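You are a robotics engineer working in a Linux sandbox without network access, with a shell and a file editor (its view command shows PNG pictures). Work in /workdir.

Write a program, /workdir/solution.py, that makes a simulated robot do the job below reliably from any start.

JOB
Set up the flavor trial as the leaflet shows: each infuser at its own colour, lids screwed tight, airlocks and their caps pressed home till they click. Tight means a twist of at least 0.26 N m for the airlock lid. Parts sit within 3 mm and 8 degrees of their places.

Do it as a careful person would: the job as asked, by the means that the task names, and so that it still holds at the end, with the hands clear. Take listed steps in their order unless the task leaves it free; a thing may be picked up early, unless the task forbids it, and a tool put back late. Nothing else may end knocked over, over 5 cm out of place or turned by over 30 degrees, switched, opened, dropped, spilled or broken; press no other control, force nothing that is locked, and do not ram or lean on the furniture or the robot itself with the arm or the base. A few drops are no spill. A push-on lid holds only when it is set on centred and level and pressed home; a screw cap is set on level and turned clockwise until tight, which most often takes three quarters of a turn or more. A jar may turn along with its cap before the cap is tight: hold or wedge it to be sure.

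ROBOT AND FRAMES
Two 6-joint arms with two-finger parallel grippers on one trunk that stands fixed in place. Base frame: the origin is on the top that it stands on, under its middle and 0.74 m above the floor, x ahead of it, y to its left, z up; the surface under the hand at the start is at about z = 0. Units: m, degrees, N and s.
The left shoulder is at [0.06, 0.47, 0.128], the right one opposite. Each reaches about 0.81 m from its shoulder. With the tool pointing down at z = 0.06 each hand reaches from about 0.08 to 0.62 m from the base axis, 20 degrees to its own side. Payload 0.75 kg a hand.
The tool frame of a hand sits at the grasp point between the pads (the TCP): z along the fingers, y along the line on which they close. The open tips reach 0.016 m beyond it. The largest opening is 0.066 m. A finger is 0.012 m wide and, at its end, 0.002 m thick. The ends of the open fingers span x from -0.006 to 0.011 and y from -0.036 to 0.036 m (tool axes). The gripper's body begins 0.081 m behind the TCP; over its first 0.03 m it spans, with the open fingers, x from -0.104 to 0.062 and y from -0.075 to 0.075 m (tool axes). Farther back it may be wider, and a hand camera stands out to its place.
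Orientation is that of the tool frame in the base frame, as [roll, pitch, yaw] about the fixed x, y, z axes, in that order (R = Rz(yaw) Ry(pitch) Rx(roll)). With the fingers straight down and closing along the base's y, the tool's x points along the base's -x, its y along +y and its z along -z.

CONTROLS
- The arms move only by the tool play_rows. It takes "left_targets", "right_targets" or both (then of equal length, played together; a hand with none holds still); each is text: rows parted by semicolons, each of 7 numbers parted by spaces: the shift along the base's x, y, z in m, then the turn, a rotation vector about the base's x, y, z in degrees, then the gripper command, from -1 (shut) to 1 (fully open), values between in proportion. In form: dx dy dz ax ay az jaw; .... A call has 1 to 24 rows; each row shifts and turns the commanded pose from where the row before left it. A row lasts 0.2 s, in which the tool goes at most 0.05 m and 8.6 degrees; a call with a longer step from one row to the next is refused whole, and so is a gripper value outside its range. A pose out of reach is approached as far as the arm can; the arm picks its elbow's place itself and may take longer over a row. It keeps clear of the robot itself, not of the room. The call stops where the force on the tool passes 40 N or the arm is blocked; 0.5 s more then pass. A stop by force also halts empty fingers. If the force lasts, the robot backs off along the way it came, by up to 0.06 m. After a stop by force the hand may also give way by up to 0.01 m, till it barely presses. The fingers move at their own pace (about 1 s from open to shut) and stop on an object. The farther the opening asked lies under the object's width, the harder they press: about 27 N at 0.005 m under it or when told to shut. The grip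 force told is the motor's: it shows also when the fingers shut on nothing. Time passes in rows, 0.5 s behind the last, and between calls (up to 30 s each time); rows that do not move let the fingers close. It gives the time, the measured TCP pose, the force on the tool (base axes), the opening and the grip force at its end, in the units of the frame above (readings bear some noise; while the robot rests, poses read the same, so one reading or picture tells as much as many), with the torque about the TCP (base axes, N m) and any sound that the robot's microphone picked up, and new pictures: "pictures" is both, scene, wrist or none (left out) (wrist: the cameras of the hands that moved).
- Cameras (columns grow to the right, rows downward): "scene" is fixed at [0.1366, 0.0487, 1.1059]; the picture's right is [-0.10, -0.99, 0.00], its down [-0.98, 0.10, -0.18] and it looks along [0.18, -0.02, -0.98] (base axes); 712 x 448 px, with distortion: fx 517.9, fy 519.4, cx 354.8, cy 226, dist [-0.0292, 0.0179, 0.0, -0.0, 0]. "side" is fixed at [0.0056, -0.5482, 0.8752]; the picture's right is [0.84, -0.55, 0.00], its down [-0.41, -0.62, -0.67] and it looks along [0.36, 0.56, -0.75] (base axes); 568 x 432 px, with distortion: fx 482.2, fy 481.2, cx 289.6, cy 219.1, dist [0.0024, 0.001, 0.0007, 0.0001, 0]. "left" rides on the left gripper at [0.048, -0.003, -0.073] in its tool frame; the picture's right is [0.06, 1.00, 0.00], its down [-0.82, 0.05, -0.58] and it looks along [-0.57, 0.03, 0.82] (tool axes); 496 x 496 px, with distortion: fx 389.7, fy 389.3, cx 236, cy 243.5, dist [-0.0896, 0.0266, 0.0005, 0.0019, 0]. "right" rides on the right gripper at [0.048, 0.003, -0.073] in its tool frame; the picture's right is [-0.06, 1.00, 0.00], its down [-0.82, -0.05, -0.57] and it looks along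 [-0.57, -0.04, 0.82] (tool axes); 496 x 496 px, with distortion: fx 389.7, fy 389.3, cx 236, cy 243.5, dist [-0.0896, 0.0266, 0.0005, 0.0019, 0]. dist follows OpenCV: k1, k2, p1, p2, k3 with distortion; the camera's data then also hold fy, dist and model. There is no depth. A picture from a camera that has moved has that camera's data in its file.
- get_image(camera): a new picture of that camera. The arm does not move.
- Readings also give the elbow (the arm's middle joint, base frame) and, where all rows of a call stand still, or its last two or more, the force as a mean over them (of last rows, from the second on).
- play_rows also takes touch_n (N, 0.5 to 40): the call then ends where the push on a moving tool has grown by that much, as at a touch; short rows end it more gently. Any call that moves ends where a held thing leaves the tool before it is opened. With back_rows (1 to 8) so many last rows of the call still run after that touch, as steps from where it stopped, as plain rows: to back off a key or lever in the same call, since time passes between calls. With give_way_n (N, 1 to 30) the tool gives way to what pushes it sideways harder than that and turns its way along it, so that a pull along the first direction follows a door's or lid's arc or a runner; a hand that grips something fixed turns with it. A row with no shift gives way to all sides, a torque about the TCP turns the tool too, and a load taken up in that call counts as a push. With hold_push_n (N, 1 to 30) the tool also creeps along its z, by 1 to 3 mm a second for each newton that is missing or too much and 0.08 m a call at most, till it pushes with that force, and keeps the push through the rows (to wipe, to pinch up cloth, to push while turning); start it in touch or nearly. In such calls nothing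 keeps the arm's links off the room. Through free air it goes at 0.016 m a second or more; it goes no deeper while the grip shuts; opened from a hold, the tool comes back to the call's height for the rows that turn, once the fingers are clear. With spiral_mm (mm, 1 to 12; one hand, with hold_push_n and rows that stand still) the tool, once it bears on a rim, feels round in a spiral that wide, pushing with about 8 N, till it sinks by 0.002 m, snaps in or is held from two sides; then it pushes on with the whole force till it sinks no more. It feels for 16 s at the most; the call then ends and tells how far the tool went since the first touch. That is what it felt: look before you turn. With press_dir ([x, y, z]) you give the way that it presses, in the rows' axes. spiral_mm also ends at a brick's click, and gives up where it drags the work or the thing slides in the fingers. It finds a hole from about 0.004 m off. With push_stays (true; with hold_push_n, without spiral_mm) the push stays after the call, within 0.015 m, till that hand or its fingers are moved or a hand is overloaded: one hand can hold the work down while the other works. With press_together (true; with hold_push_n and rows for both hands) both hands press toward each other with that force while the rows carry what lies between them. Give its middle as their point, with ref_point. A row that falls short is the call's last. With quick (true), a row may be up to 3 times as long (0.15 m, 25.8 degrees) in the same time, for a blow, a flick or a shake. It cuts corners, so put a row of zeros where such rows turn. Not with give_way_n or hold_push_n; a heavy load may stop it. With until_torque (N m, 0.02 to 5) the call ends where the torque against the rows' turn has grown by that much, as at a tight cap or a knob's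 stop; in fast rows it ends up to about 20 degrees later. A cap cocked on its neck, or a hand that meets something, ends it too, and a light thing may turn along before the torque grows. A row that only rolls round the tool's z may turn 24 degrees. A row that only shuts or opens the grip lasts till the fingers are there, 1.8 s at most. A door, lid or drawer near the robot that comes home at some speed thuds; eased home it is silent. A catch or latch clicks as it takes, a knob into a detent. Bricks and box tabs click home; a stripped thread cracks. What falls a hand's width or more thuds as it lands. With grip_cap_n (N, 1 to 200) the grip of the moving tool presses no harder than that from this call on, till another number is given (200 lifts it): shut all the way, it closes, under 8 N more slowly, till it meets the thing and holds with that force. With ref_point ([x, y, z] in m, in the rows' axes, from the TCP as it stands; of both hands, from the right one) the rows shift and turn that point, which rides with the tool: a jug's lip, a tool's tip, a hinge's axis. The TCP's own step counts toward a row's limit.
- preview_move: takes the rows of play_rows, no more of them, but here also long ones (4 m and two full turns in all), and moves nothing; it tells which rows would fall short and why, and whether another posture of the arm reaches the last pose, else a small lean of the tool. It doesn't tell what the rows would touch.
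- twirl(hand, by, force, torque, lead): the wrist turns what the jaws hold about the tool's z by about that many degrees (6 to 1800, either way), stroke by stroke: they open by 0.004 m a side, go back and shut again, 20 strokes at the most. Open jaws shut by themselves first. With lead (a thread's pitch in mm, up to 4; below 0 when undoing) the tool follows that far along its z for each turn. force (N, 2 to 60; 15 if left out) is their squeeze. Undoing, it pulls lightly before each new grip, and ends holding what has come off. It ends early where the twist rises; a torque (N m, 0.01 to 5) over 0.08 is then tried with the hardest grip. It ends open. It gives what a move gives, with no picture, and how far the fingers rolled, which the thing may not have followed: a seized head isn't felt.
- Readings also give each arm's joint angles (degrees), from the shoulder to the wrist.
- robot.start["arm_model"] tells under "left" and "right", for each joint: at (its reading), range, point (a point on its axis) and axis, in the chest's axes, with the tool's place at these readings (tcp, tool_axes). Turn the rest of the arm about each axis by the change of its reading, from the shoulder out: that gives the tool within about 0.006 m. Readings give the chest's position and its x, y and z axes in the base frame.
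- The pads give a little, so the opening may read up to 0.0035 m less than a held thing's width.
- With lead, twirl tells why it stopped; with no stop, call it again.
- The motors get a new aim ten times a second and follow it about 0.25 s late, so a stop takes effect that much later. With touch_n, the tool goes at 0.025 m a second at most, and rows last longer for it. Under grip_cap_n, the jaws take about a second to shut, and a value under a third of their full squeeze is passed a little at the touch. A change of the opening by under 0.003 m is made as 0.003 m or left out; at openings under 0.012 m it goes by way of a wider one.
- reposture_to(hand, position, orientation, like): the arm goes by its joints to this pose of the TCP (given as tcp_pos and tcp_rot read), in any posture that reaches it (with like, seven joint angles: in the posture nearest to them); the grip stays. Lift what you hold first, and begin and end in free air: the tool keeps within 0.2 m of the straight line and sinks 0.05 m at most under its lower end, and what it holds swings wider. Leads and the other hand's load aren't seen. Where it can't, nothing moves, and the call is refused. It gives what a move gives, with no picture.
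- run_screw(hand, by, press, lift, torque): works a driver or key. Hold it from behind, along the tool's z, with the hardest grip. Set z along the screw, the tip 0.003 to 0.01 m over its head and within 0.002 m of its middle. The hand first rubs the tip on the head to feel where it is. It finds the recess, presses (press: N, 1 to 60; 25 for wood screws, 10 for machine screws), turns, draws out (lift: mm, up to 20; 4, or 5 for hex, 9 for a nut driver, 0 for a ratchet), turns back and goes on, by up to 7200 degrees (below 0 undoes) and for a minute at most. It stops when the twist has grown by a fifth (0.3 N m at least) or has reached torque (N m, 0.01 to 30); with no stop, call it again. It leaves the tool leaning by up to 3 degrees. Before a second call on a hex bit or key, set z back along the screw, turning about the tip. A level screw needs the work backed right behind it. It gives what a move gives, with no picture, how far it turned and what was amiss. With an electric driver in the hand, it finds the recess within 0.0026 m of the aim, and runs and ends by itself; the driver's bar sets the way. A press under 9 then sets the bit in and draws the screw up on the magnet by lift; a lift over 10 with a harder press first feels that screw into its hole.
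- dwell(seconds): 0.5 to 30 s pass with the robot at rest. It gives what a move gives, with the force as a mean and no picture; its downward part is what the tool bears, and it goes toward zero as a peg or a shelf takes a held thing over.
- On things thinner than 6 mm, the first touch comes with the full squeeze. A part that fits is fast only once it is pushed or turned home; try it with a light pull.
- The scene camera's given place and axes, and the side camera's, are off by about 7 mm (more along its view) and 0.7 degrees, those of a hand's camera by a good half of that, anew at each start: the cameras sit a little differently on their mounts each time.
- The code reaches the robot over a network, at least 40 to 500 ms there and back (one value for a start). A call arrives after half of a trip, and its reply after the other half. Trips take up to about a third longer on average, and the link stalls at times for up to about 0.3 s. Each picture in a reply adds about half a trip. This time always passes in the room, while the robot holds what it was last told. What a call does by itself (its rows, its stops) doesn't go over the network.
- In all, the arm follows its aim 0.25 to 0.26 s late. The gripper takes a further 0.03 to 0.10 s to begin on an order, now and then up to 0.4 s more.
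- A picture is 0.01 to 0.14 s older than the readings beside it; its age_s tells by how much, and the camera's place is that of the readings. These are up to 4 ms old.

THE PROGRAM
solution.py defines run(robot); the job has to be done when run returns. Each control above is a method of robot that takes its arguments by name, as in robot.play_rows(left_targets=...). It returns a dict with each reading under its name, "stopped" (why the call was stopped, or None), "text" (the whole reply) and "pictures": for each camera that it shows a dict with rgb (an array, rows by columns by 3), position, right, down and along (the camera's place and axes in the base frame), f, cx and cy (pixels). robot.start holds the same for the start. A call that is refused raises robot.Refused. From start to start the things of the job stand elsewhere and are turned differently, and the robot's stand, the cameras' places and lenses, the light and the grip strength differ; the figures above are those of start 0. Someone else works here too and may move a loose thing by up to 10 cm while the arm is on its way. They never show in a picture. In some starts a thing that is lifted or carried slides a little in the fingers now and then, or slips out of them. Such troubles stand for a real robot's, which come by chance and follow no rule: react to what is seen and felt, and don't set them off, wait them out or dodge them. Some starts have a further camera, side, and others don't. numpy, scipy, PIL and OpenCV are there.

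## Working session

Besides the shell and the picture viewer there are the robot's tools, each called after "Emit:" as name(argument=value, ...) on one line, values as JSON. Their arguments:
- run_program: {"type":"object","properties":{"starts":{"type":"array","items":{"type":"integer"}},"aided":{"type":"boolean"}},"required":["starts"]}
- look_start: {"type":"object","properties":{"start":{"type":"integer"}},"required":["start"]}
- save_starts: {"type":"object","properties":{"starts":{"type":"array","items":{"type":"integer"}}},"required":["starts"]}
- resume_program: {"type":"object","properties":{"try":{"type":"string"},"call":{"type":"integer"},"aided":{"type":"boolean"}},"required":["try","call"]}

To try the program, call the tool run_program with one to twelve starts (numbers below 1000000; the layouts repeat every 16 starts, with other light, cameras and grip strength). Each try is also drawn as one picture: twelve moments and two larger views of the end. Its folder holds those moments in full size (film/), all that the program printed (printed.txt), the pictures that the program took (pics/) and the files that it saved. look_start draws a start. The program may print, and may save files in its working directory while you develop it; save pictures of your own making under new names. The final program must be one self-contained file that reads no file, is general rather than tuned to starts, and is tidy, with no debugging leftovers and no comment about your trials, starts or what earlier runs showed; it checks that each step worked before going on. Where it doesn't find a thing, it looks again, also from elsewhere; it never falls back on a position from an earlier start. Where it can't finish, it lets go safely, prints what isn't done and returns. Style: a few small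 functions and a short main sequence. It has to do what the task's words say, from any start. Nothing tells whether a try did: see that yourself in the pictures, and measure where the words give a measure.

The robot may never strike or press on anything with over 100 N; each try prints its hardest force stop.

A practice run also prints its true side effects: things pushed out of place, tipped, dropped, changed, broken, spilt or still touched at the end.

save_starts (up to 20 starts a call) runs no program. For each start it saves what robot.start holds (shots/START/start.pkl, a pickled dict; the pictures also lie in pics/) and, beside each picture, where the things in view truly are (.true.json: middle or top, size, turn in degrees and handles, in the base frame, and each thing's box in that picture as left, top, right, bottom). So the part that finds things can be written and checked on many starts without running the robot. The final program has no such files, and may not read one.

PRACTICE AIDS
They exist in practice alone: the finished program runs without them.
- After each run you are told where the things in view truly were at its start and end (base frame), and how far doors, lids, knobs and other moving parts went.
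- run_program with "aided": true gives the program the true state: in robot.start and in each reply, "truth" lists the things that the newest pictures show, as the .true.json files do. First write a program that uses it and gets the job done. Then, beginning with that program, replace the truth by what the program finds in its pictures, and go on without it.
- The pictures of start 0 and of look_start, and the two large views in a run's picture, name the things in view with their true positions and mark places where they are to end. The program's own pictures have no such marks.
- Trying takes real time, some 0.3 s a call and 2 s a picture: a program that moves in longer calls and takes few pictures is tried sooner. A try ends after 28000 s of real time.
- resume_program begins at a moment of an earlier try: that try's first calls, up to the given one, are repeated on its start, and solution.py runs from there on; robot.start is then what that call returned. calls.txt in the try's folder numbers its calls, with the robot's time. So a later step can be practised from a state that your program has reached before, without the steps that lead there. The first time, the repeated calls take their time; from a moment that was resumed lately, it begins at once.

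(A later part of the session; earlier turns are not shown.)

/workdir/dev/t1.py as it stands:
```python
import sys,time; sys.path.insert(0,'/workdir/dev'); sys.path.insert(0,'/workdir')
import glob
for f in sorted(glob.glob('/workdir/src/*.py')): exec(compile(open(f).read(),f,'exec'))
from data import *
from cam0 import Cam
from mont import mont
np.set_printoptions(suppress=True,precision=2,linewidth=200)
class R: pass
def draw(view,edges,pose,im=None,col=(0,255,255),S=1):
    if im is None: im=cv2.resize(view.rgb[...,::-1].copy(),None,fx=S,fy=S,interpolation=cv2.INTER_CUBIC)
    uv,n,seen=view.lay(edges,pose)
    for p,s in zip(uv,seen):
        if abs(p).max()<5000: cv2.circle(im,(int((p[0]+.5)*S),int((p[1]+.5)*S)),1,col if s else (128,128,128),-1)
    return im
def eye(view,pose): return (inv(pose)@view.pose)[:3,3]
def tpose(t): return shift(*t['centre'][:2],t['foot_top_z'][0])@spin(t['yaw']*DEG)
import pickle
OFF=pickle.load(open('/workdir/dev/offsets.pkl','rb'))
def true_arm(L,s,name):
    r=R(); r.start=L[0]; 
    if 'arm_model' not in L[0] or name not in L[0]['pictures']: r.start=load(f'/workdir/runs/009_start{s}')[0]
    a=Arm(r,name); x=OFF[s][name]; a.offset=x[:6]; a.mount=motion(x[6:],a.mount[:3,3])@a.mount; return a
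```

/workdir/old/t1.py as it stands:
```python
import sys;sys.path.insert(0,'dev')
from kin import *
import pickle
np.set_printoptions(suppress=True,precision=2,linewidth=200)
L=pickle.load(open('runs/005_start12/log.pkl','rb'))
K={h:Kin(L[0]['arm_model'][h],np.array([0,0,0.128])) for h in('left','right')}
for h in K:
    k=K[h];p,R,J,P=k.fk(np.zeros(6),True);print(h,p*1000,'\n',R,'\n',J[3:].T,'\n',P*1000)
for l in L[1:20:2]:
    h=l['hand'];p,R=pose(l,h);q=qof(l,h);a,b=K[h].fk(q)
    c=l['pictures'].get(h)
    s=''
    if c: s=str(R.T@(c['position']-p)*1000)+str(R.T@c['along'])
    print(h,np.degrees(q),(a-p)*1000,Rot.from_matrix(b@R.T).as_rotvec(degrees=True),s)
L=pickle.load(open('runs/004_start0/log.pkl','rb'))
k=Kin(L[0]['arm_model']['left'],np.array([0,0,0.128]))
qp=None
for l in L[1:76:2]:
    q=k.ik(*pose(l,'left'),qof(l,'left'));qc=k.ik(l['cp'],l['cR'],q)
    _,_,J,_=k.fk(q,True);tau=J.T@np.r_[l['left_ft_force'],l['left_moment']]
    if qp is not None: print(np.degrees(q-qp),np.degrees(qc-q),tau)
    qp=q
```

```bash
cd /workdir && cat src/33_bench.py src/35_calib.py src/45_plan.py
```

```text
# ---------------------------------------------------------------- the bench

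class Bench:
    """What is known of the table: the things of the job, and all else that the arms must keep clear of."""

    def __init__(self, robot):
        self.robot, self.arms = robot, [Arm(robot, "left"), Arm(robot, "right")]
        self.holder, self.rack, self.thermometer = Thing(HOLDER, "edges"), Thing(RACK, "brown"), Thing(THERMOMETER, "black")
        looks = {LID: ["white"] * 3, CAP: ["red"] * 3, INFUSER: FLAVOURS, BODY: ["white"] * 3, BELL: ["blue"] * 3, JAR: ["dark line"] * 3}
        self.parts = [Thing(kind, look) for kind in looks for look in looks[kind]] + [self.thermometer]
        self.camera_error, self.clutter, self.tags, self.misses = np.eye(4), None, None, []

    def things(self):
        held = [arm.held for arm in self.arms]
        return [thing for thing in [self.holder, self.rack, *self.parts] if thing.pose is not None and thing not in held]

    def stack(self, slot):
        return [part for part in self.parts if part.slot == slot and slot is not None]

    def place(self, kind, slot):
        return shift(*apply(self.holder.pose, [*SLOTS[slot], kind.seat]))

    def foresee(self, kind):
        """The bench as it will be when the parts of a kind are due."""
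        later, earlier = copy(self), ORDER[:ORDER.index(kind)]
        later.parts = [part for part in self.parts if part.kind not in earlier]
        later.parts += [Thing(each, "", self.place(each, slot), slot) for each in earlier for slot in range(WELL)]
        return later

    def survey(self):
        """Finds the holder, the rack and the loose parts with the fixed camera."""
        for arm in self.arms:
            self.park(arm)
        view = View(self.robot.get_image(camera="scene")["pictures"]["scene"])
        view.pose = self.camera_error @ view.pose
        view = view.without([part for part in self.parts if part.slot is not None], 3)
        for block in (self.holder, self.rack):
            if block.pose is None:
                block.pose = fit(view, block.kind.edges, spot(view, block)[1], spread(4, 4, 0.1, 0.01, 0.01, 2)).pose
            self.tags = self.tags or read_tags(view, block.pose)
            view = view.without([block], 3)
        for part in self.parts:
            if part.slot is None and part.kind in FOOTPRINTS:
                part.pose = spot(view, part, [pose for kind, pose in self.misses if kind is part.kind])[1]
                view = view.without([part], 2)
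        clutter = clutter_in(from_above(view, 0)[0])
        self.clutter = CELL * (cv2.distanceTransform(clutter, cv2.DIST_L2, 5) - cv2.distanceTransform(1 - clutter, cv2.DIST_L2, 5))

    def solids(self, ignore=()):
        """The obstacles as upright boxes with round corners: from the base frame to theirs, then half sizes and corner radius."""
        solids = [(thing.middle(), *thing.kind.half, thing.kind.height / 2, thing.kind.radius) for thing in self.things() if thing not in ignore]
        solids += [(shift(-0.01), 0, 0, 1.0, 0.035), (shift(), 0.04, 0.04, 0.03, 0.005)]
        if self.thermometer.pose is None:
            solids.append((self.rack.pose, *RACK.half, 0.135, 0))
        return inv([s[0] for s in solids]), np.array([s[1:] for s in solids])

    def room(self, balls, solids, floor=0.0):
        """The least distance from any of the balls to an obstacle or to the level of the floor."""
        (points, radii), (frames, sizes) = balls, solids
        beyond = abs(apply(frames, points)) - sizes[:, None, :3]
        side = box_distance(beyond[..., 0], beyond[..., 1]) - sizes[:, None, 3]
        inward = cv2.remap(self.clutter, np.float32((points[None, :, 1::-1] - TABLE[0, 0, 1::-1]) / CELL), None, cv2.INTER_LINEAR,
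                           borderMode=cv2.BORDER_REPLICATE)[0]
        z = points[:, 2]
        clutter = np.max([-inward, (z - 0.05 - 2 * inward) / np.sqrt(5), z - 0.3], 0)
        return (np.min([box_distance(side, beyond[..., 2]).min(0), clutter, z - floor], 0) - radii).min()

    def park(self, arm):
        if not arm.parked:
            outward = -arm.sign * np.pi / 4
            up = arm.raised(arm.pose, 0.3)
            rest = shift(*arm.shoulder[:2]) @ spin(outward) @ shift(0.26, 0, 0.33) @ leaning(0)
            arm.play(arm.line(up) + arm.swing(arm.inverse(rest), arm.inverse(up)))
            arm.anchor()
            arm.parked = True

    def travel(self, arm, goal):
        """Brings the tool to a pose: up, across at the lowest level that keeps clear, and down."""
        self.park(self.arms[arm is self.arms[0]])
        load = None if arm.held is None else apply(inv(arm.grasp), arm.held.kind.outline())
        solids, above, ways = self.solids(), shift(z=0.015) @ goal, []
        for level in np.arange(0.04, 0.35, 0.025):
            up, over = arm.raised(arm.pose, level), arm.raised(above, level)
            across = arm.swing(arm.inverse(over), arm.inverse(up))
            room = min(self.room(arm.balls(arm.forward(q), arm.opening, load), solids) for q in [arm.inverse(up), *across])
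            ways.append((room - 0.02 * level, arm.line(up) + across + arm.line(arm.raised(above, 0), start=over)))
            if room > 0.025:
                break
        arm.go(max(ways, key=lambda way: way[0])[1])
        arm.aim = arm.q
        arm.go(arm.line(goal))

    def glance(self, point, distance=0.33):
        """A wide view of a point on the table, from the nearer hand."""
        arm = min(self.arms, key=lambda arm: norm(point - arm.shoulder))
        self.travel(arm, arm.raised(shift(*point) @ spin(bearing(point - arm.shoulder)) @ shift(0.048 - 0.57 * distance) @ leaning(0), 0.82 * distance))
        return arm.view()

    def find_thermometer(self):
        """It stands in one end of the rack."""
        view = self.glance(self.rack.pose[:3, 3])
        self.refine(view, [self.rack])
        found = max((fit(view, THERMOMETER.edges, shift(*apply(self.rack.pose, [x, 0, 0.003])), spread(3, 3, 1.5, 1, 1, 0.1))
                     for x in (-0.0895, 0.0895)), key=lambda f: f.match)
        if found.match < THERMOMETER.least:
            raise Mishap("the thermometer is not in its rack")
        self.thermometer.pose = found.pose

    def refine(self, view, things):
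        """Betters the poses of things that happen to be in plain sight."""
        for thing in things:
            if view.lay(thing.kind.edges((inv(thing.pose) @ view.pose)[:3, 3]), thing.pose)[2].mean() > 0.4:
                found = refit(view, thing, thing.pose, 4, draws=1500)
                if found.match > thing.kind.least + 0.15 and found.seen > 0.4:
                    thing.pose = found.pose

    def examine(self, view, part, reach=8):
        """Measures a loose part and its neighbours from close by."""
        found = refit(view, part, part.pose, reach)
        if found.match < part.kind.least or found.seen < 0.4:
            self.misses.append((part.kind, part.middle()))
            part.pose = None
            raise Mishap(f"the {part.kind.name} is not where it was")
        part.pose = found.pose
        near = [t for t in self.things() if t is not part and t.slot is None and apart(t.middle(), part.middle()) < 0.09 + t.kind.half[0]]
        self.refine(view.without([part]), near)


def box_distance(a, b):
    return np.hypot(np.maximum(a, 0), np.maximum(b, 0)) + np.minimum(np.maximum(a, b), 0)


def refit(view, thing, pose, reach, draws=4000):
    """Fits a thing that rests on something, within about reach mm of a pose."""
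    kind = thing.kind
    if kind in (HOLDER, RACK):
        sigma = spread(reach, reach, 1.5, 0.1, 0.1, reach / 4)
    else:
        sigma = spread(reach, reach, 2, 0.3, 0.3, 0.01) if pose[2, 2] > 0.9 else spread(2, reach, reach, reach, 3, 0.01)
    return fit(view, kind.edges, pose, sigma, UP * kind.height / 2, draws)


# ---------------------------------------------------------------- calibration

# From the holder: ahead, toward the arm's own side, up; then heading and tilt in degrees.
CALIBRATION_VIEWS = [(-0.08, 0.3, 0.22, 50, 0), (-0.03, 0.17, 0.2, 85, 0), (-0.12, 0.1, 0.2, 0, 0), (-0.08, 0.05, 0.17, 50, 15),
                     (-0.02, 0.08, 0.2, 120, -5), (-0.13, 0, 0.17, 10, 10), (-0.2, 0.25, 0.2, 70, 0)]
OFFSET_SPREAD, MOUNT_SPREAD = DEG * np.array([1.2, 0.7, 0.6, 3.0, 1.3, 2.2]), spread(4.5, 4.5, 4.5, 0.35, 0.35, 0.35)


@dataclass
class Sighting:
    """Where the camera of an arm was seen to be: against the holder at joint readings q, or (q None) against the fingers."""
    arm: Arm
    q: np.ndarray
    camera: np.ndarray
    weight: np.ndarray


def sighting(arm, q, view, found, doubt):
    camera = inv(found.pose) @ view.pose
    steps = np.array([twist_of(found.pivot @ camera @ motion(e) @ inv(found.pivot @ camera)) for e in 1e-5 * np.eye(6)]).T / 1e-5
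    covariance = inv(steps.T @ found.information @ steps + np.eye(6)) + np.diag(doubt**2)
    return Sighting(arm, q, camera, np.linalg.cholesky(inv(covariance)).T)


def solve_calibration(arms, mounts, holder, sightings):
    """Sets the offsets and mounts of the arms that explain the sightings best, and gives the holder's pose."""
    def unpack(x):
        for arm, mount, (offset, seat) in zip(arms, mounts, x[3:].reshape(2, 2, 6)):
            arm.offset, arm.mount = offset * OFFSET_SPREAD, mount @ motion(seat * MOUNT_SPREAD)
        return holder @ shift(0.015 * x[0], 0.015 * x[1]) @ spin(2 * DEG * x[2])

    def misfit(x):
        to_holder, rows = inv(unpack(x)), [x]
        for s in sightings:
            camera = s.arm.mount if s.q is None else to_holder @ s.arm.forward(s.q + s.arm.offset) @ s.arm.mount
            error = s.weight @ twist_of(inv(s.camera) @ camera)
            rows.append(error / (1 + error @ error / 25)**0.3)
        return np.concatenate(rows)

    return unpack(least_squares(misfit, np.zeros(27), max_nfev=20).x)


def calibrate(bench):
    """Shows each hand's camera its own fingers and the holder from many sides, to learn where the hand truly is."""
    arms, mounts, guess, sightings = bench.arms, [arm.mount for arm in bench.arms], bench.holder.pose, []

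    def learn(arm, q, view, found, doubt):
        if found.match > 0.35 and found.seen > 0.3:
            sightings.append(sighting(arm, q, view, found, doubt))
            bench.holder.pose = solve_calibration(arms, mounts, guess, sightings)
            for each in arms:
                each.read(each.reply)
                each.aim = each.q

    for arm in arms:
        for k, (x, y, z, heading, tilt) in enumerate(CALIBRATION_VIEWS):
            bench.travel(arm, shift(guess[0, 3] + x, guess[1, 3] - arm.sign * y, z) @ leaning(arm.sign * heading * DEG, tilt * DEG))
            view = arm.view()
            if k == 0:
                bare = View(view.picture, arm.mount)
                learn(arm, None, bare, fit(bare, finger_edges, np.eye(4), MOUNT_SPREAD, arm.mount[:3, 3]), spread(0.3, 0.3, 0.5, 0.2, 0.2, 0.2))
                view = arm.view(view.picture)
            sigma = spread(7, 7, 5, 2.5, 2.5, 2.5) if sum(s.arm is arm for s in sightings) < 3 else spread(5, 5, 4, 1.2, 1.2, 1.2)
            found = fit(view, HOLDER.edges, bench.holder.pose, sigma, (inv(bench.holder.pose) @ arm.pose @ shift(z=-0.15))[:3, 3])
            learn(arm, arm.q - arm.offset, view, found, spread(0.7, 0.7, 0.7, 0.12, 0.12, 0.12))
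        if sum(s.arm is arm for s in sightings) < 4:
            raise Mishap(f"the {arm.name} hand's camera does not find the holder")
    bench.camera_error = shift(*(bench.holder.pose - guess)[:2, 3])


# ---------------------------------------------------------------- choosing how to take and put

STANDOFF = 0.055
TURNS = DEG * np.arange(0, 360, 10)
# How far the hand may lean from a part's axis (degrees), and what that costs.
STANDING_TILTS = {0: 0, -12: 0.2, 12: 0.4, -24: 1, 24: 1.5, -36: 3, 36: 3.5, 46: 6}
LYING_TILTS = {-42: 0, -55: 1, -70: 3, 55: 4, 70: 6, -90: 6, 90: 7, -110: 8, 110: 8, -130: 9, 130: 9}
DETOUR = 6.0
PEEKS = MM * np.array(list(product(range(-130, 60, 10), range(0, 80, 10), (18, 30, 42))))


@dataclass
class Move:
    cost: float
    part: Thing
    slot: int
    arm: Arm = None
    take: np.ndarray = None    # the tool's pose at the part
    opening: float = WIDEST
    turn: float = None         # the turn about its axis with which the part is put in; None if it needs a stop on the table first


def grasp_of(kind, tilt, hold=None):
    """The tool's pose in the frame of a part that it holds."""
    return shift(z=hold or kind.hold) @ leaning(0, tilt * DEG) @ shift(-PAD, 0, -kind.depth)


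def opening_for(kind, gap=0.008):
    return min(2 * (kind.radius + gap), WIDEST)


def peek_pose(kind, grasp):
    """A near pose of the tool, in the frame of the part when home, from which its camera sees past the held part to its place."""
    def pixels(points):
        p = apply(inv(grasp @ CAMERA), points)
        return 50 + 83 * p[..., :2] / p[..., 2:]

    way, sight = PEEKS[norm(PEEKS).argmin()], np.ones((100, 100), np.uint8)
    if kind in GOES_ON:
        for shape in (kind.outline(), *apply(grasp, finger_outlines(2 * kind.radius))):
            cv2.fillConvexPoly(sight, cv2.convexHull(pixels(shape).astype(np.int32)), 0)
        seen = sample(sight, pixels(ring(GOES_ON[kind].radius, 0)[::2, :3] - PEEKS[:, None])).mean(1)
        way = PEEKS[np.argmin(norm(PEEKS) - 0.2 * seen)]
    return shift(*way) @ shift(z=kind.entry - kind.seat) @ grasp


def work_cost(bench, arm, poses, opening, solids, bound=np.inf):
    """What it costs to be at each of these poses: strain of the arm and want of room."""
    cost = max(arm.strain(pose) for pose in poses)
    if cost >= bound:
        return np.inf
    return cost + excess(-min(bench.room(arm.balls(pose, opening), solids, -0.009) for pose in poses), -0.012, 0.004)


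def best_turn(bench, arm, poses_at, opening, solids, turns=TURNS):
    """The cheapest turn about a part's axis, and its cost. Staying as the hand is now has a small advantage."""
    best = np.inf, None
    for turn in turns:
        poses = poses_at(turn)
        change = min(angle_between(poses[0], arm.pose) / (8 * DEG), 1) * 0.8 + 0.2 * abs(arm.inverse(poses[0])[5]) / np.pi
        best = min(best, (change + work_cost(bench, arm, poses, opening, solids, best[0] - change), turn), key=lambda option: option[0])
    return best


def plan(bench, part, slot, direct=False):
    """The best way to take a part that is meant for a slot."""
    kind, moves = part.kind, [Move(np.inf, part, slot)]
    around_part, around_place = bench.solids([part, *bench.stack(part.slot)]), bench.solids([part, *bench.stack(slot)])
    tilts = LYING_TILTS if part.pose[2, 2] < 0.9 else STANDING_TILTS
    for (tilt, awkward), arm in product(tilts.items(), bench.arms):
        grasp = grasp_of(kind, tilt)
        if awkward > min(move.cost for move in moves):
            continue
        takes = []
        for opening, cramped in {opening_for(kind, 0.0045): 1.5, opening_for(kind): 0}.items():
            cost, turn = best_turn(bench, arm, lambda t: [part.pose @ spin(t) @ grasp @ shift(z=-z) for z in (0, STANDOFF / 2, STANDOFF)], opening, around_part)
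            takes.append((cost + cramped + awkward, opening, turn))
        cost, opening, turn = min(takes)
        if cost < np.inf:
            take = part.pose @ spin(turn) @ grasp
            put_cost, put_turn = plan_put(bench, arm, kind, grasp, slot, around_place)
            moves.append(Move(cost + put_cost, part, slot, arm, take, opening, put_turn))
            if not direct and kind is not THERMOMETER:
                moves.append(Move(cost - 0.7 * awkward + DETOUR + 1, part, slot, arm, take, opening))
    return min(moves, key=lambda move: move.cost)


def plan_put(bench, arm, kind, grasp, slot, solids):
    tool = shift(z=kind.release - kind.seat) @ grasp
    poses = np.array([tool, tool @ shift(z=-STANDOFF), peek_pose(kind, grasp)])
    return best_turn(bench, arm, lambda t: bench.place(kind, slot) @ spin(t) @ poses, opening_for(kind), solids)


def plan_stop(bench, arm, slot):
    """Where on the table to put the held part down so that it is easy to take on to its slot: the part's pose."""
    part, solids = arm.held, bench.solids()
    spots = [np.array([x, y, 0.02]) for x in np.arange(0.1, 0.52, 0.02) for y in np.arange(-0.24, 0.25, 0.02)]
    rooms = np.array([min(bench.room((p[None], np.zeros(1)), solids, -1), 0.075) - 0.1 * abs(p[1]) for p in spots])
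    options = []
    for _ in range(4):
        at = spots[rooms.argmax()]
        rooms[norm(spots - at) < 0.06] = -1
        spot_pose = shift(*at[:2])
        for rest in [lying(BODY, spot_pose @ spin(a)) for a in TURNS[::3]] if part.kind is BODY else [spot_pose]:
            cost, turn = best_turn(bench, arm, lambda t: [rest @ spin(t) @ arm.grasp @ shift(z=-z) for z in (0, STANDOFF)],
                                   opening_for(part.kind), solids, TURNS[::18] if part.kind is BODY else TURNS)
            if cost < min([6, *(option[0] for option in options)]) or not options and cost < np.inf:
                options.append((cost + plan(bench, Thing(part.kind, part.look, rest), slot, direct=True).cost, rest @ spin(turn)))
    if not options:
        raise Mishap(f"there is no room to put the {part.kind.name} down")
    return min(options, key=lambda option: option[0])[1]


def next_move(bench, kind):
    """Pairs the loose parts of a kind with their slots, and gives the easiest of these moves."""
    loose = sorted((part for part in bench.parts if part.kind is kind and part.slot is None), key=lambda part: part.middle()[1, 3])
    free = [slot for slot in ([WELL] if kind is THERMOMETER else range(WELL)) if all(part.kind is not kind for part in bench.stack(slot))]
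    slots = [bench.tags.index(part.look) for part in loose] if kind is INFUSER else sorted(free, key=lambda slot: bench.place(kind, slot)[1, 3])
    move = min((plan(bench, part, slot) for part, slot in zip(loose, slots)), key=lambda move: move.cost - (move.slot == 1))
    if move.arm is None:
        raise Mishap(f"the {kind.name} is out of reach")
    return move
```

```bash
cd /workdir && cat src/50_skills.py src/90_main.py; cat dev/log.py; cat build.sh
```

```text
# ---------------------------------------------------------------- taking and putting

def pick_up(bench, move):
    """Looks at the part from close by till the plan holds, closes on it and checks the grip. Gives the final plan."""
    part, kind = move.part, move.part.kind
    for _ in range(4):
        arm = move.arm
        arm.opening = move.opening
        bench.travel(arm, move.take @ shift(z=-STANDOFF))
        bench.examine(arm.view(), part)
        move = plan(bench, part, move.slot)
        if move.arm is arm and apart(arm.pose, move.take @ shift(z=-STANDOFF)) < 0.015 and angle_between(arm.pose, move.take) < 12 * DEG:
            break
    else:
        raise Mishap(f"no way to take the {kind.name} was found")
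    arm.opening = move.opening
    reach_in(arm, move.take, 0.02 + kind.height - kind.hold - kind.depth)
    before = part.middle()
    bench.examine(arm.view(), part, 3)
    if apart(part.middle(), before) > 0.004:
        raise Mishap(f"the {kind.name} has moved")
    arm.grip(0)
    arm.held, arm.grasp, part.slot = part, inv(part.pose) @ arm.pose, None
    check_grip(arm)
    arm.grasp = untwisted(arm.grasp)
    return move


def reach_in(arm, pose, run_up):
    """Brings the open fingers round a part, along their own direction."""
    before = pose @ shift(z=-run_up)
    arm.aim = arm.q
    arm.go(arm.line(before))
    arm.settle(before, 1.2 * MM)
    arm.go(arm.line(pose, 0.01))
    if (inv(pose) @ arm.pose)[2, 3] < -0.005:
        raise Mishap("the fingers came down on something")


def untwisted(grasp):
    """The same grasp with the round part turned about its axis so that the fingers close along its y."""
    return spin(np.pi / 2 - bearing(grasp[:3, 1])) @ grasp


def check_grip(arm):
    kind = arm.held.kind
    if not -0.0055 < arm.width - 2 * kind.radius < 0.002:
        raise Mishap(f"the {kind.name} is not between the fingers as it should be")


def see_held(arm, view):
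    """Measures how the part lies in the fingers."""
    part, kind = arm.held, arm.held.kind
    check_grip(arm)
    for slide in (2, 6):
        found = fit(view, kind.edges, arm.pose @ inv(arm.grasp), spread(slide, 1, slide, 1, 1.5 * slide, 0.01), UP * kind.hold)
        if found.match > kind.least:
            part.pose, arm.grasp = found.pose, untwisted(inv(found.pose) @ arm.pose)
            return
    raise Mishap(f"the {kind.name} is not seen in the fingers")


def see_place(bench, view, kind, slot):
    """Measures where a part of this kind has to go: its pose when it is home."""
    seated = [part for part in bench.parts if part.slot is not None]
    at = np.array([*SLOTS[slot], HOLDER.height])
    found = fit(view.without(seated), HOLDER.edges, bench.holder.pose, spread(3, 3, 1.5, 0.2, 0.2, 0.7), at)
    place = shift(*apply(found.pose, [*SLOTS[slot], kind.seat]))
    if found.match < HOLDER.least or found.seen < 0.12:
        place = bench.place(kind, slot)
        if kind not in GOES_ON:
            raise Mishap("the holder is not where it was")
    else:
        bench.holder.pose = shift(*found.pose[:2, 3]) @ spin(bearing(found.pose[:3, 0]))
    if kind not in GOES_ON:
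        return place
    base = next(part for part in bench.stack(slot) if part.kind is GOES_ON[kind])
    found = see_in_stack(view, base.kind, shift(z=base.kind.seat - kind.seat) @ place, 0.8)
    if found.match < base.kind.least or found.seen < 0.25:
        raise Mishap(f"the {base.kind.name} is not seen in its place")
    base.pose = found.pose
    return shift(z=kind.seat - kind.entry) @ shift(*apply(found.pose, [0, 0, kind.entry - base.kind.seat]))


def see_in_stack(view, kind, pose, rise):
    """Fits a part of a stack, which may have rocked in its pocket."""
    return fit(view, kind.edges, pose, spread(1.5, 1.5, rise, 1.5, 1.5, 0.01), UP * (0.03 - kind.seat))


def put_in(bench, arm, slot, turn):
    """Lines the held part up with its place by sight and lowers it; where it meets a rim, it is lifted and lined up again."""
    part, kind = arm.held, arm.held.kind
    for aside in MM * np.array([(0, 0), (0, 0), (1.3, 0), (-1.3, 0), (0, 1.3), (0, -1.3)]):
        bench.travel(arm, bench.place(kind, slot) @ spin(turn) @ peek_pose(kind, arm.grasp))
        view = arm.view()
        see_held(arm, view)
        seat = see_place(bench, view.without([part], 5), kind, slot)
        if lower(arm, seat @ spin(turn) @ shift(*aside) @ arm.grasp, kind):
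            break
    else:
        raise Mishap(f"the {kind.name} does not go in")
    let_go(arm)
    part.slot, part.pose = slot, seat
    check_seat(arm.view(), part)


def lower(arm, seated, kind):
    """Takes the held part down through the entry of its place in short steps. Tells whether it went in."""
    def at(height):
        return shift(z=height - kind.seat) @ seated

    arm.aim = arm.q
    arm.go(arm.line(at(kind.entry + 0.012)))
    arm.settle(at(kind.entry + 0.004))
    end = kind.release - 0.002
    for height in np.linspace(kind.entry, end, int((kind.entry - end) / 0.005) + 2):
        arm.go(arm.line(at(height), 0.003))
        lag = (arm.pose - at(height))[2, 3]
        if lag > 0.004:
            break
    return height + lag < min(kind.release + 0.007, (kind.release + kind.entry) / 2)


def let_go(arm):
    """Eases off, opens and draws back along the fingers."""
    arm.play([arm.q])
    arm.grip(opening_for(arm.held.kind))
    arm.held = None
    arm.go(arm.line(arm.pose @ shift(z=-STANDOFF)))


def check_seat(view, part):
    kind, seat = part.kind, part.pose
    found = see_in_stack(view, kind, *((shift(z=0.003) @ seat, 3) if kind is LID else (seat, 1.2)))
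    if found.match < kind.least:
        part.slot = part.pose = None
        raise Mishap(f"the {kind.name} did not stay in its place")
    part.pose, part.done = found.pose, kind not in FASTENINGS


def set_down(bench, arm, slot):
    """Puts the held part on the table."""
    part, rest = arm.held, plan_stop(bench, arm, slot)
    bench.travel(arm, shift(z=0.025) @ rest @ arm.grasp)
    see_held(arm, arm.view())
    arm.settle(shift(z=0.01) @ rest @ arm.grasp, 0.002)
    arm.go(arm.line(shift(z=-0.001) @ rest @ arm.grasp, 0.004))
    part.pose = rest
    let_go(arm)


# ---------------------------------------------------------------- screwing and pressing

TIGHT = 0.3    # N m beyond the friction of wrist and thread; the job asks for 0.26


def stand_over(bench, part, grasp, opening, roll=None):
    """Brings an upright hand over a part of a stack and looks at it. Gives the arm and the part's pose, taken as upright."""
    solids, place = bench.solids(bench.stack(part.slot)), bench.place(part.kind, part.slot)
    options = [(*best_turn(bench, arm, lambda t: [place @ spin(t) @ grasp], opening, solids), arm) for arm in bench.arms]
    _, turn, arm = min(options, key=lambda option: option[0] + 10 * option[2].span(place @ grasp))
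    if roll is not None:
        turn += arm.sign * arm.inverse(place @ spin(turn) @ grasp)[5] - roll
    arm.opening = max(opening, 0.05)
    bench.travel(arm, arm.raised(place @ spin(turn) @ grasp, place[2, 3] + part.kind.height + 0.04))
    part.pose = place
    check_seat(arm.view(), part)
    return arm, shift(*apply(part.pose, UP * grasp[2, 3])) @ shift(z=-grasp[2, 3]) @ spin(turn)


def screw_down(bench, lid):
    """Runs the lid down its thread in long strokes. To tighten it, the jar is leant till it wedges in its pocket."""
    grasp, running = shift(z=0.018) @ leaning(0), []
    for finishing in (False, False, True, False, True):
        arm, pose = stand_over(bench, lid, grasp, WIDEST, -155 * DEG)
        reach_in(arm, pose @ grasp, 0.02)
        arm.grip(0)
        arm.held, arm.grasp = lid, grasp
        check_grip(arm)
        if finishing:
            lid.done = tighten(arm, pose, bench.holder.pose[:3, 1], np.median(running[:5])) > TIGHT
        else:
            running += [twist(arm, pose, 61 * DEG) for _ in range(5)]
        let_go(arm)
        if lid.done:
            return
    raise Mishap("the lid does not get tight")


def tighten(arm, centre, axis, friction):
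    """Leans the stack about an axis, step by step, while turning its lid, and sets it upright again. Gives the largest twist."""
    most = 0
    for lean in np.arange(4.5, 9.1, 0.75) * DEG:
        most = max(most, twist(arm, centre, 7 * DEG, lean * axis) - friction)
        if most > 1.3 * TIGHT:
            break
    twist(arm, centre, 7 * DEG)
    return most


def twist(arm, centre, angle, lean=np.zeros(3)):
    """Turns the held lid clockwise, bearing on it lightly, with its stack leant by a rotation vector. Gives the wrist's torque."""
    upright = shift(*centre[:2, 3], arm.pose[2, 3]) @ leaning(bearing(-arm.forward(arm.aim)[:3, 0]) - angle)
    q = arm.inverse(motion(np.r_[0, 0, 0, lean], np.r_[centre[:2, 3], 0.02]) @ upright) + arm.leaning_on(5 * -UP)
    arm.go([np.r_[q[:5], roll] for roll in np.linspace(arm.aim[5], q[5], int(angle / (6.5 * DEG)) + 2)[1:]])
    return -arm.pose[:3, 2] @ arm.reply[arm.name + "_moment"]


def press_home(bench, part):
    """Presses straight down, harder and harder, till the part snaps in. A body takes the fingers as a wedge in its mouth."""
    opening, sunk = (0.014, 0.01) if part.kind is BODY else (0.012, 0)
    grasp = shift(z=part.kind.height - sunk) @ leaning(0) @ shift(-PAD, 0, -0.015)
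    arm, pose = stand_over(bench, part, grasp, opening)
    arm.opening = opening
    arm.aim = arm.q
    arm.go(arm.line(shift(z=sunk + 0.012) @ pose @ grasp))
    arm.settle(shift(z=sunk + 0.004) @ pose @ grasp)
    arm.go(arm.line(shift(z=0.001) @ pose @ grasp, 0.004))
    for force in range(8, 50, 5):
        q = arm.inverse(shift(z=(arm.pose - pose @ grasp)[2, 3]) @ pose @ grasp)
        stopped = arm.play([q + arm.leaning_on(force * -UP)] * 2)
        part.done = "snap" in arm.heard or "click" in arm.heard
        if part.done or stopped:
            break
    arm.play([arm.q])
    arm.go(arm.line(shift(z=sunk + 0.02) @ arm.pose))
    if not part.done:
        raise Mishap(f"the {part.kind.name} did not click")


FASTENINGS = {LID: screw_down, BODY: press_home, CAP: press_home}


# ---------------------------------------------------------------- the job

def advance(bench, kind):
    """Does the next thing that is left to do for the parts of a kind."""
    parts = [part for part in bench.parts if part.kind is kind and not part.done]
    for part in parts:
        if part.slot is not None:
            return FASTENINGS[kind](bench, part)
    if any(part.pose is None for part in parts):
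        bench.find_thermometer() if kind is THERMOMETER else bench.survey()
    move = pick_up(bench, next_move(bench, kind))
    if move.turn is None:
        set_down(bench, move.arm, move.slot)
    else:
        put_in(bench, move.arm, move.slot, move.turn)


def recover(bench):
    """Frees the hands after a mishap."""
    for arm in bench.arms:
        if arm.held and arm.held.slot is None and abs(arm.width - 2 * arm.held.kind.radius) < 0.006:
            set_down(bench, arm, 1)
        elif arm.held:
            if arm.held.slot is None:
                arm.held.pose = None
            let_go(arm)
        elif not arm.parked:
            arm.play([arm.q])
            arm.play(arm.line(arm.pose @ shift(z=-0.03)))


def prepare(bench):
    bench.survey()
    calibrate(bench)
    bench.rack.pose = None
    bench.survey()
    bench.find_thermometer()


def run(robot):
    bench, mishaps = Bench(robot), 0
    prepare(bench)
    for kind in ORDER:
        while mishaps < 12 and not all(part.done for part in bench.parts if part.kind is kind):
            try:
                advance(bench, kind)
            except Mishap as mishap:
                print("Trying again:", mishap)
                mishaps += 1
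                recover(bench)
    for arm in bench.arms:
        bench.park(arm)
    undone = [part.kind.name for part in bench.parts if not part.done]
    print("Not done: " + ", ".join(undone) if undone else "The flavor trial is set up.")


# ======================= dev layer (never in the final program)
import pickle as _pk, os as _os, time as _time, traceback as _tb, json as _json, sys as _sys
np.set_printoptions(suppress=True, precision=1, linewidth=220)
class _D: n = 0; truth = []; fits = []; ov = {}; robot = None; t = 0; bench = None; log = None
_CFG = _json.load(open('/workdir/dev/cfg.json'))
def say(*a):
    if _D.log is None: _D.log = open('dev.txt', 'w')
    print('[%d]' % _D.n, *a, file=_D.log, flush=True)
class Recorder:
    def __init__(s, robot): s._r = robot; s.start = robot.start; s.Refused = robot.Refused
    def __getattr__(s, name):
        f = getattr(s._r, name)
        def g(**kw):
            o = f(**kw); _D.n += 1; _D.t = o.get('t', _D.t)
            if o.get('truth'): _D.truth = o['truth']
            for p in (o.get('pictures') or {}).values(): p['n'] = _D.n
            h = [l for l in o['text'].splitlines() if l.startswith('heard')]
            if h: say('   HEARD', h)
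            if o.get('stopped'): say('   STOPPED', o['stopped'][:150])
            if _D.bench is not None and name != 'get_image':
                nm = 'left' if 'left_targets' in kw or kw.get('hand') == 'left' else 'right'; P = np.array(o[nm + '_tcp_pos']); fr = _sys._getframe(1); ch = []
                while fr and len(ch) < 4: ch.append(fr.f_code.co_name); fr = fr.f_back; ch = [c for c in ch if c not in ('play', '_play2', 'go', 'g')]
                T = sorted((t for t in _D.truth if norm(np.array(t['centre'][:2]) - P[:2]) < .05), key=lambda t: -t['centre'][2])[:3]
                if not hasattr(_D, 'cl'): _D.cl = open('calls.log', 'w')
                print(_D.n, nm[0], '<'.join(ch[:2]), (P * 1000).round(1), 'F', np.array(o[nm + '_ft_force']), 'w %.1f' % (o[nm + '_grip_width'] * 1000), *['%s%s/%s/%.0f' % (t['name'].split()[-1][:3], [round(v * 1000) for v in t['centre']], t['tilt'], t['yaw']) for t in T], file=_D.cl, flush=True)
            return o
        return g
def _true(name, at):
    T = [t for t in _D.truth if name.split()[-1] in t['name'] and ('holder' in name) == ('holder' in t['name'])]
    return min(T, key=lambda t: norm(np.array(t['centre']) - at), default=None)
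_fit = fit
def fit(view, edges_for, pose, sigma, pivot=np.zeros(3), draws=4000):
    f = _fit(view, edges_for, pose, sigma, pivot, draws); kind = getattr(edges_for, '__self__', None); n = view.picture.get('n', 0); who = _sys._getframe(1).f_code.co_name
    if who in ('refit', 'see_in_stack', '<genexpr>'): who = _sys._getframe(2).f_code.co_name
    if n not in _D.ov: _D.ov = {n: view.rgb[..., ::-1].copy()}; _os.makedirs('ov', exist_ok=True); _pk.dump(dict(view.picture, rgb=cv2.imencode('.png', view.rgb)[1]), open('ov/%04d.pic' % n, 'wb'))
    uv, _, seen = view.lay(edges_for((inv(f.pose) @ view.pose)[:3, 3]), f.pose); im = _D.ov[n]
    for p, s in zip(uv, seen):
        if abs(p).max() < 5000: cv2.circle(im, (int(round(p[0])), int(round(p[1]))), 1, ((0, 255, 0) if f.match > getattr(kind, 'least', .3) else (0, 0, 255)) if s else (128, 128, 128), -1)
    cv2.imwrite('ov/%04d.jpg' % n, im[::-1, ::-1] if im.shape[0] == im.shape[1] else im)
    txt = ''; t = None
    if kind is not None:
        c = apply(f.pose, [0, 0, kind.height / 2]); t = _true(kind.name, c)
        txt = 'moved %s' % ((c - apply(pose, [0, 0, kind.height / 2])) * 1000) + (' tilt %.1f' % (np.arccos(min(f.pose[2, 2], 1)) / DEG))
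        if t and norm(c - t['centre']) < .05: txt += ' | err %s tilt %s' % ((c - t['centre']) * 1000, t['tilt'])
    _D.fits.append(dict(n=n, who=who, kind=getattr(kind, 'name', None), cam=view.pose, open=cv2.imencode('.png', view.open)[1], prior=pose, sigma=sigma, pivot=pivot, pose=f.pose, match=f.match, truth=t))
    say('  fit', who, getattr(kind, 'name', 'fingers').split()[-1], '%.2f/%.2f' % (f.match, f.seen), txt)
    return f
def _wrap(name, before=None, after=None):
    f = globals()[name]
    def g(*a, **k):
        if before: say(name, before(*a, **k))
        r = f(*a, **k)
        if after: say(name, '->', after(r, *a, **k))
        return r
    globals()[name] = g
    for k in FASTENINGS:
        if FASTENINGS[k] is f: FASTENINGS[k] = g
def _mv(m):
    if m.arm is None: return 'none'
    g = untwisted(inv(m.part.pose) @ m.take)
    return '%s %s slot %s tilt %.0f head %.0f open %.0f cost %.1f turn %s at %s' % (m.part.kind.name, m.arm.name, m.slot, np.arctan2(g[0, 2], -g[2, 2]) / DEG, bearing(-m.take[:3, 0]) / DEG, m.opening * 1000, m.cost, None if m.turn is None else round(m.turn / DEG), m.part.middle()[:3, 3] * 1000)
def _T(at):
    L = _true('lid', at); J = _true('jar', at - [0, 0, .05]); H = _true('holder', at)
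    if not (L and J and H): return ''
    return '| lid %s/%s rel %.0f jar %.0f holder %s %.0f' % ([round(v * 1000) for v in L['centre']], L['tilt'], (L['yaw'] - J['yaw']) % 360, J['yaw'], [round(v * 1000) for v in H['centre'][:2]], H['yaw'])
def _st(a): r = a.reply; return 'F %s Mz %.2f w %.1f g %.0f' % (np.array(r[a.name + '_ft_force']), r[a.name + '_moment'][2], a.width * 1000, r[a.name + '_gripper_force'])
_wrap('pick_up', lambda b, m: _mv(m), lambda r, b, m: _mv(r) + ' ' + _st(r.arm) + ' grasp off %s' % ((inv(r.arm.grasp) @ shift(z=r.part.kind.hold))[:3, 3] * 1000))
_wrap('reach_in', None, lambda r, a, p, u: '%s %s' % ((inv(p) @ a.pose)[:3, 3] * 1000, _st(a)))
_wrap('lower', None, lambda r, a, s, k: '%s %s' % (r, ' '.join(_D.trace[-12:])))
_wrap('twist', None, lambda r, a, c, an, l=np.zeros(3): '%.2f lean %.1f q6 %.0f off %s z %.1f %s %s' % (r, norm(l) / DEG, a.sign * a.q[5] / DEG, (a.pose - c)[:2, 3] * 1000, a.pose[2, 3] * 1000, _st(a), _T(c[:3, 3])))
for _n in ('screw_down', 'press_home'): _wrap(_n, lambda b, p: '%s slot %s' % (p.kind.name, p.slot))
_wrap('set_down', lambda b, a, s: a.held.kind.name)
_play = Arm.play; _D.trace = []
def _play2(s, path, **kw):
    r = _play(s, path, **kw); who = _sys._getframe(1).f_code.co_name; who2 = _sys._getframe(2).f_code.co_name if who == 'go' else who
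    e = (s.pose - s.forward(path[-1]))[:3, 3] * 1000
    if who2 == 'settle' and _sys._getframe(3).f_code.co_name == 'lower': _D.trace.append('s(%.1f,%.1f,%.1f)' % tuple(e))
    if who2 == 'lower':
        if len(path) and not _D.trace or _sys._getframe(2).f_locals.get('end') is None: _D.trace = []
        else: _D.trace.append('%.0f(%.1f,%.1f,%.1f|%.0f)' % (_sys._getframe(2).f_locals['height'] * 1000, *e, s.reply[s.name + '_ft_force'][2]))
    if who2 == 'press_home': L = _sys._getframe(2 if who == 'go' else 1).f_locals; say('   press', L.get('force'), (s.pose - L['pose'] @ L['grasp'])[:3, 3] * 1000, _st(s))
    return r
Arm.play = _play2
def _dump(bench):
    rs = bench.robot; bench.robot = None
    for a in bench.arms: a.robot = None
    keep = [a.reply for a in bench.arms]
    for a in bench.arms: a.reply = {k: v for k, v in a.reply.items() if k != 'pictures'}
    st = dict(arms=[dict(vars(a)) for a in bench.arms], bench={k: v for k, v in vars(bench).items() if k not in ('arms', 'parts', 'holder', 'rack', 'thermometer', 'misses')},
              things=[{k: v for k, v in vars(t).items() if k != 'kind'} for t in [bench.holder, bench.rack, *bench.parts]])
    st['bench']['clutter'] = bench.clutter.astype(np.float16)
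    _os.makedirs('st', exist_ok=True); _pk.dump(st, open('st/%d.pkl' % _D.n, 'wb'))
    bench.robot = rs
    for a, r in zip(bench.arms, keep): a.robot = rs; a.reply = r
_advance = advance
def advance(bench, kind):
    _dump(bench); say('=== advance', kind.name, 't %.0f' % _D.t)
    if kind.name == _CFG.get('stop_at'): raise KeyboardInterrupt
    try: _advance(bench, kind)
    except Mishap as m:
        say('!!! MISHAP', m); _D.mishaps = getattr(_D, 'mishaps', 0) + 1
        if _D.mishaps >= _CFG.get('mishaps', 3): raise KeyboardInterrupt
        raise
_prepare = prepare
def prepare(bench):
    _D.bench = bench
    if bench.robot.start.get('t', 0) < 1 : return _prepare(bench)
    run_dir, _D.n = _CFG['resume']; st = _pk.load(open('/workdir/runs/%s/st/%d.pkl' % (run_dir, _D.n), 'rb'))
    for a, d in zip(bench.arms, st['arms']): vars(a).update(d, robot=bench.robot)
    vars(bench).update(st['bench'], robot=bench.robot); bench.clutter = bench.clutter.astype(np.float32)
    for t, d in zip([bench.holder, bench.rack, *bench.parts], st['things']): vars(t).update(d)
    for a, d in zip(bench.arms, st['arms']):
        if 'command' not in d: a.command = a.forward(a.q - a.offset); a.parked = False; bench.park(a)
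_init = Arm.__init__
def _init2(s, robot, name):
    if robot.start.get('t', 0) >= 1 or 'arm_model' not in robot.start:
        class R: start = _pk.load(open('/workdir/shots/0/start.pkl', 'rb'))
        _init(s, R, name); s.robot = robot
    else: _init(s, robot, name)
Arm.__init__ = _init2
_run = run
def run(robot):
    t0 = _time.time()
    try: _run(Recorder(robot))
    except KeyboardInterrupt: pass
    except Exception: say(_tb.format_exc()); print(_tb.format_exc()[-900:])
    finally:
        _pk.dump(_D.fits, open('fits.pkl', 'wb')); say('END t %.0f real %.0f' % (_D.t, _time.time() - t0))
#!/bin/bash
# usage: build.sh [dev files...]  -> solution.py
cd /workdir; cat src/*.py "$@" > solution.py; python3 -m py_compile solution.py && wc -l solution.py
```

```bash
cd /workdir && cat dev/lib.py && cat ov.py && cat dev/t17.py && cat dev/sub.py && grep -n "see_place\|check_seat" runs/035*/dev.txt | head -40; python3 ov.py 035_start16 683,716,743,780,699,819 3 1 raw
```

```text
import glob,pickle,json,sys
exec(''.join(open(f).read() for f in sorted(glob.glob('/workdir/src/*.py'))))
np.set_printoptions(suppress=True, precision=1, linewidth=220)
def load_fits(run):
    d=sorted(glob.glob(f'/workdir/runs/{run}*'))[0]; F=pickle.load(open(d+'/fits.pkl','rb'))
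    for f in F: f['dir']=d
    return F
def view_of(f):
    p=pickle.load(open('%s/ov/%04d.pic'%(f['dir'],f['n']),'rb')); p['rgb']=cv2.imdecode(p['rgb'],1)
    v=View(p,f['cam']); v.open=cv2.imdecode(f['open'],0); return v
def draw(v,edges_for,pose,col=(0,255,0),im=None):
    im=v.rgb[...,::-1].copy() if im is None else im
    uv,_,seen=v.lay(edges_for((inv(pose)@v.pose)[:3,3]),pose)
    for p,s in zip(uv,seen):
        if abs(p).max()<5000: cv2.circle(im,(int(round(p[0])),int(round(p[1]))),1,col if s else (128,128,128),-1)
    return im
import sys,glob,cv2
from mont import mont
# ov.py RUN n1,n2,... [cols] [scale] [raw]: montage of overlays
d=sorted(glob.glob(f'runs/{sys.argv[1]}*'))[0]; ns=sys.argv[2].split(','); ims=[]
for n in ns:
    if len(sys.argv)>5:
        import pickle; im=cv2.imdecode(pickle.load(open(f'{d}/ov/{int(n):04d}.pic','rb'))['rgb'],1)[...,::-1]; ims.append((im[::-1,::-1] if im.shape[0]==im.shape[1] else im).copy())
    else: ims.append(cv2.imread(f'{d}/ov/{int(n):04d}.jpg'))
mont(ims,'v/a.png',cols=int(sys.argv[3]) if len(sys.argv)>3 else 3,scale=float(sys.argv[4]) if len(sys.argv)>4 else 1,labels=ns)
exec(open('/workdir/dev/t1.py').read())
B=pickle.load(open('/workdir/dev/benches.pkl','rb')); ST=pickle.load(open('/workdir/shots/0/start.pkl','rb'))
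def bench_of(s):
    r=R(); r.start=ST; b=Bench(r); d=B[s]; b.holder.pose,b.rack.pose,b.clutter,b.tags=d['holder'],d['rack'],d['clutter'],d['tags']
    for p,q in zip(b.parts,d['parts']): p.pose=q
    b.thermometer.pose=min((shift(*apply(b.rack.pose,[x,0,.003])) for x in(-.0895,.0895)),key=lambda p:p[1,3])
    if s==23:
        p=min((p for p in b.parts if p.kind is BODY),key=lambda p:abs(p.middle()[1,3])); c=p.middle()[:3,3]; p.pose=shift(c[0],c[1],.03)@spin(np.pi)@pitch(126*DEG)@shift(z=-.039)
    return b
def mv(m):
    if m.arm is None: return 'none'
    g=untwisted(inv(m.part.pose)@m.take); return '%s%s:%.0f/%.0f%s'%(m.arm.name[0],m.slot,np.arctan2(g[0,2],-g[2,2])/DEG,m.cost,'*' if m.turn is None else '')
if __name__=='__main__':
  for s in range(16,32):
    b=bench_of(s); t0=time.time(); line=[]
    for p in b.parts:
        if p.kind in (LID,BODY,BELL,CAP):
            m1=plan(b.foresee(p.kind),p,1)
            if m1.cost>9.5: line.append('%s%s %s now %s |'%(p.kind.name[-4:],(p.middle()[:2,3]*1000).astype(int),mv(m1),mv(plan(b,p,1))))
    print(s-16,*line,'t%.0f'%(time.time()-t0),flush=True)
def sub(p,*pairs):
    p='/workdir/'+p; s=open(p).read()
    for a,b in zip(pairs[::2],pairs[1::2]):
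        assert s.count(a)==1,(p,a,s.count(a)); s=s.replace(a,b)
    open(p,'w').write(s)
def between(p,a,b,new):
    p='/workdir/'+p; s=open(p).read(); i=s.index(a); j=s.index(b,i+1) if b else len(s); open(p,'w').write(s[:i]+new+s[j:])
12:[683]   fit see_place holder 0.60/0.05 moved [-2.8 -0.  -0.5] tilt 0.0 | err [-0.3 -0.8 -1.1] tilt 0
13:[683]   fit see_place body 0.24/1.00 moved [-3.3  1.4  0.8] tilt 1.0
15:[699]   fit check_seat bell 0.75/1.00 moved [-1.   0.8  0.8] tilt 0.7 | err [0.3 0.4 0.7] tilt 0
23:[716]   fit see_place holder 0.58/0.06 moved [-2.2 -0.  -0.4] tilt 0.1 | err [ 0.3 -0.8 -1. ] tilt 0
24:[716]   fit see_place body 0.52/0.70 moved [-1.8  1.6  0.5] tilt 0.6 | err [-1.9  0.2  0.1] tilt 0
26:[731]   fit check_seat bell 0.58/1.00 moved [-0.6  0.1  0.3] tilt 0.8 | err [-1.8  2.6  0.1] tilt 0
34:[743]   fit see_place holder 0.64/0.16 moved [-2.7  2.3 -0.1] tilt 0.0 | err [-0.2  1.5 -0.6] tilt 0
35:[743]   fit see_place body 0.38/1.00 moved [-1.3  1.1  1.5] tilt 0.8 | err [-2.4  2.   0.9] tilt 0
37:[752]   fit check_seat cap 0.70/1.00 moved [-0.2 -0.9 -1.1] tilt 0.4 | err [-3.1  2.3 -1.5] tilt 0
40:[755]   fit check_seat cap 0.66/1.00 moved [-2.4  0.6  1. ] tilt 1.0 | err [-3.4  2.6 -0.4] tilt 0
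56:[780]   fit see_place holder 0.72/0.12 moved [-0.6 -0.3 -0.8] tilt 0.0 | err [-0.8  1.2 -0.8] tilt 0
57:[780]   fit see_place body 0.24/0.90 moved [-0.9 -0.3  1.1] tilt 0.7
59:[791]   fit check_seat cap 0.71/1.00 moved [-0.7 -0.7 -1.1] tilt 0.4
62:[795]   fit check_seat cap 0.68/1.00 moved [-0.9 -1.7  0.4] tilt 0.7
79:[819]   fit see_place holder 0.62/0.34 moved [0.7 0.1 1.5] tilt 0.1 | err [0.5 1.6 1.5] tilt 0
81:[835]   fit check_seat thermometer 0.59/1.00 moved [-0.4 -0.6  1.4] tilt 0.4 | err [1.2 0.8 1.7] tilt 0
```

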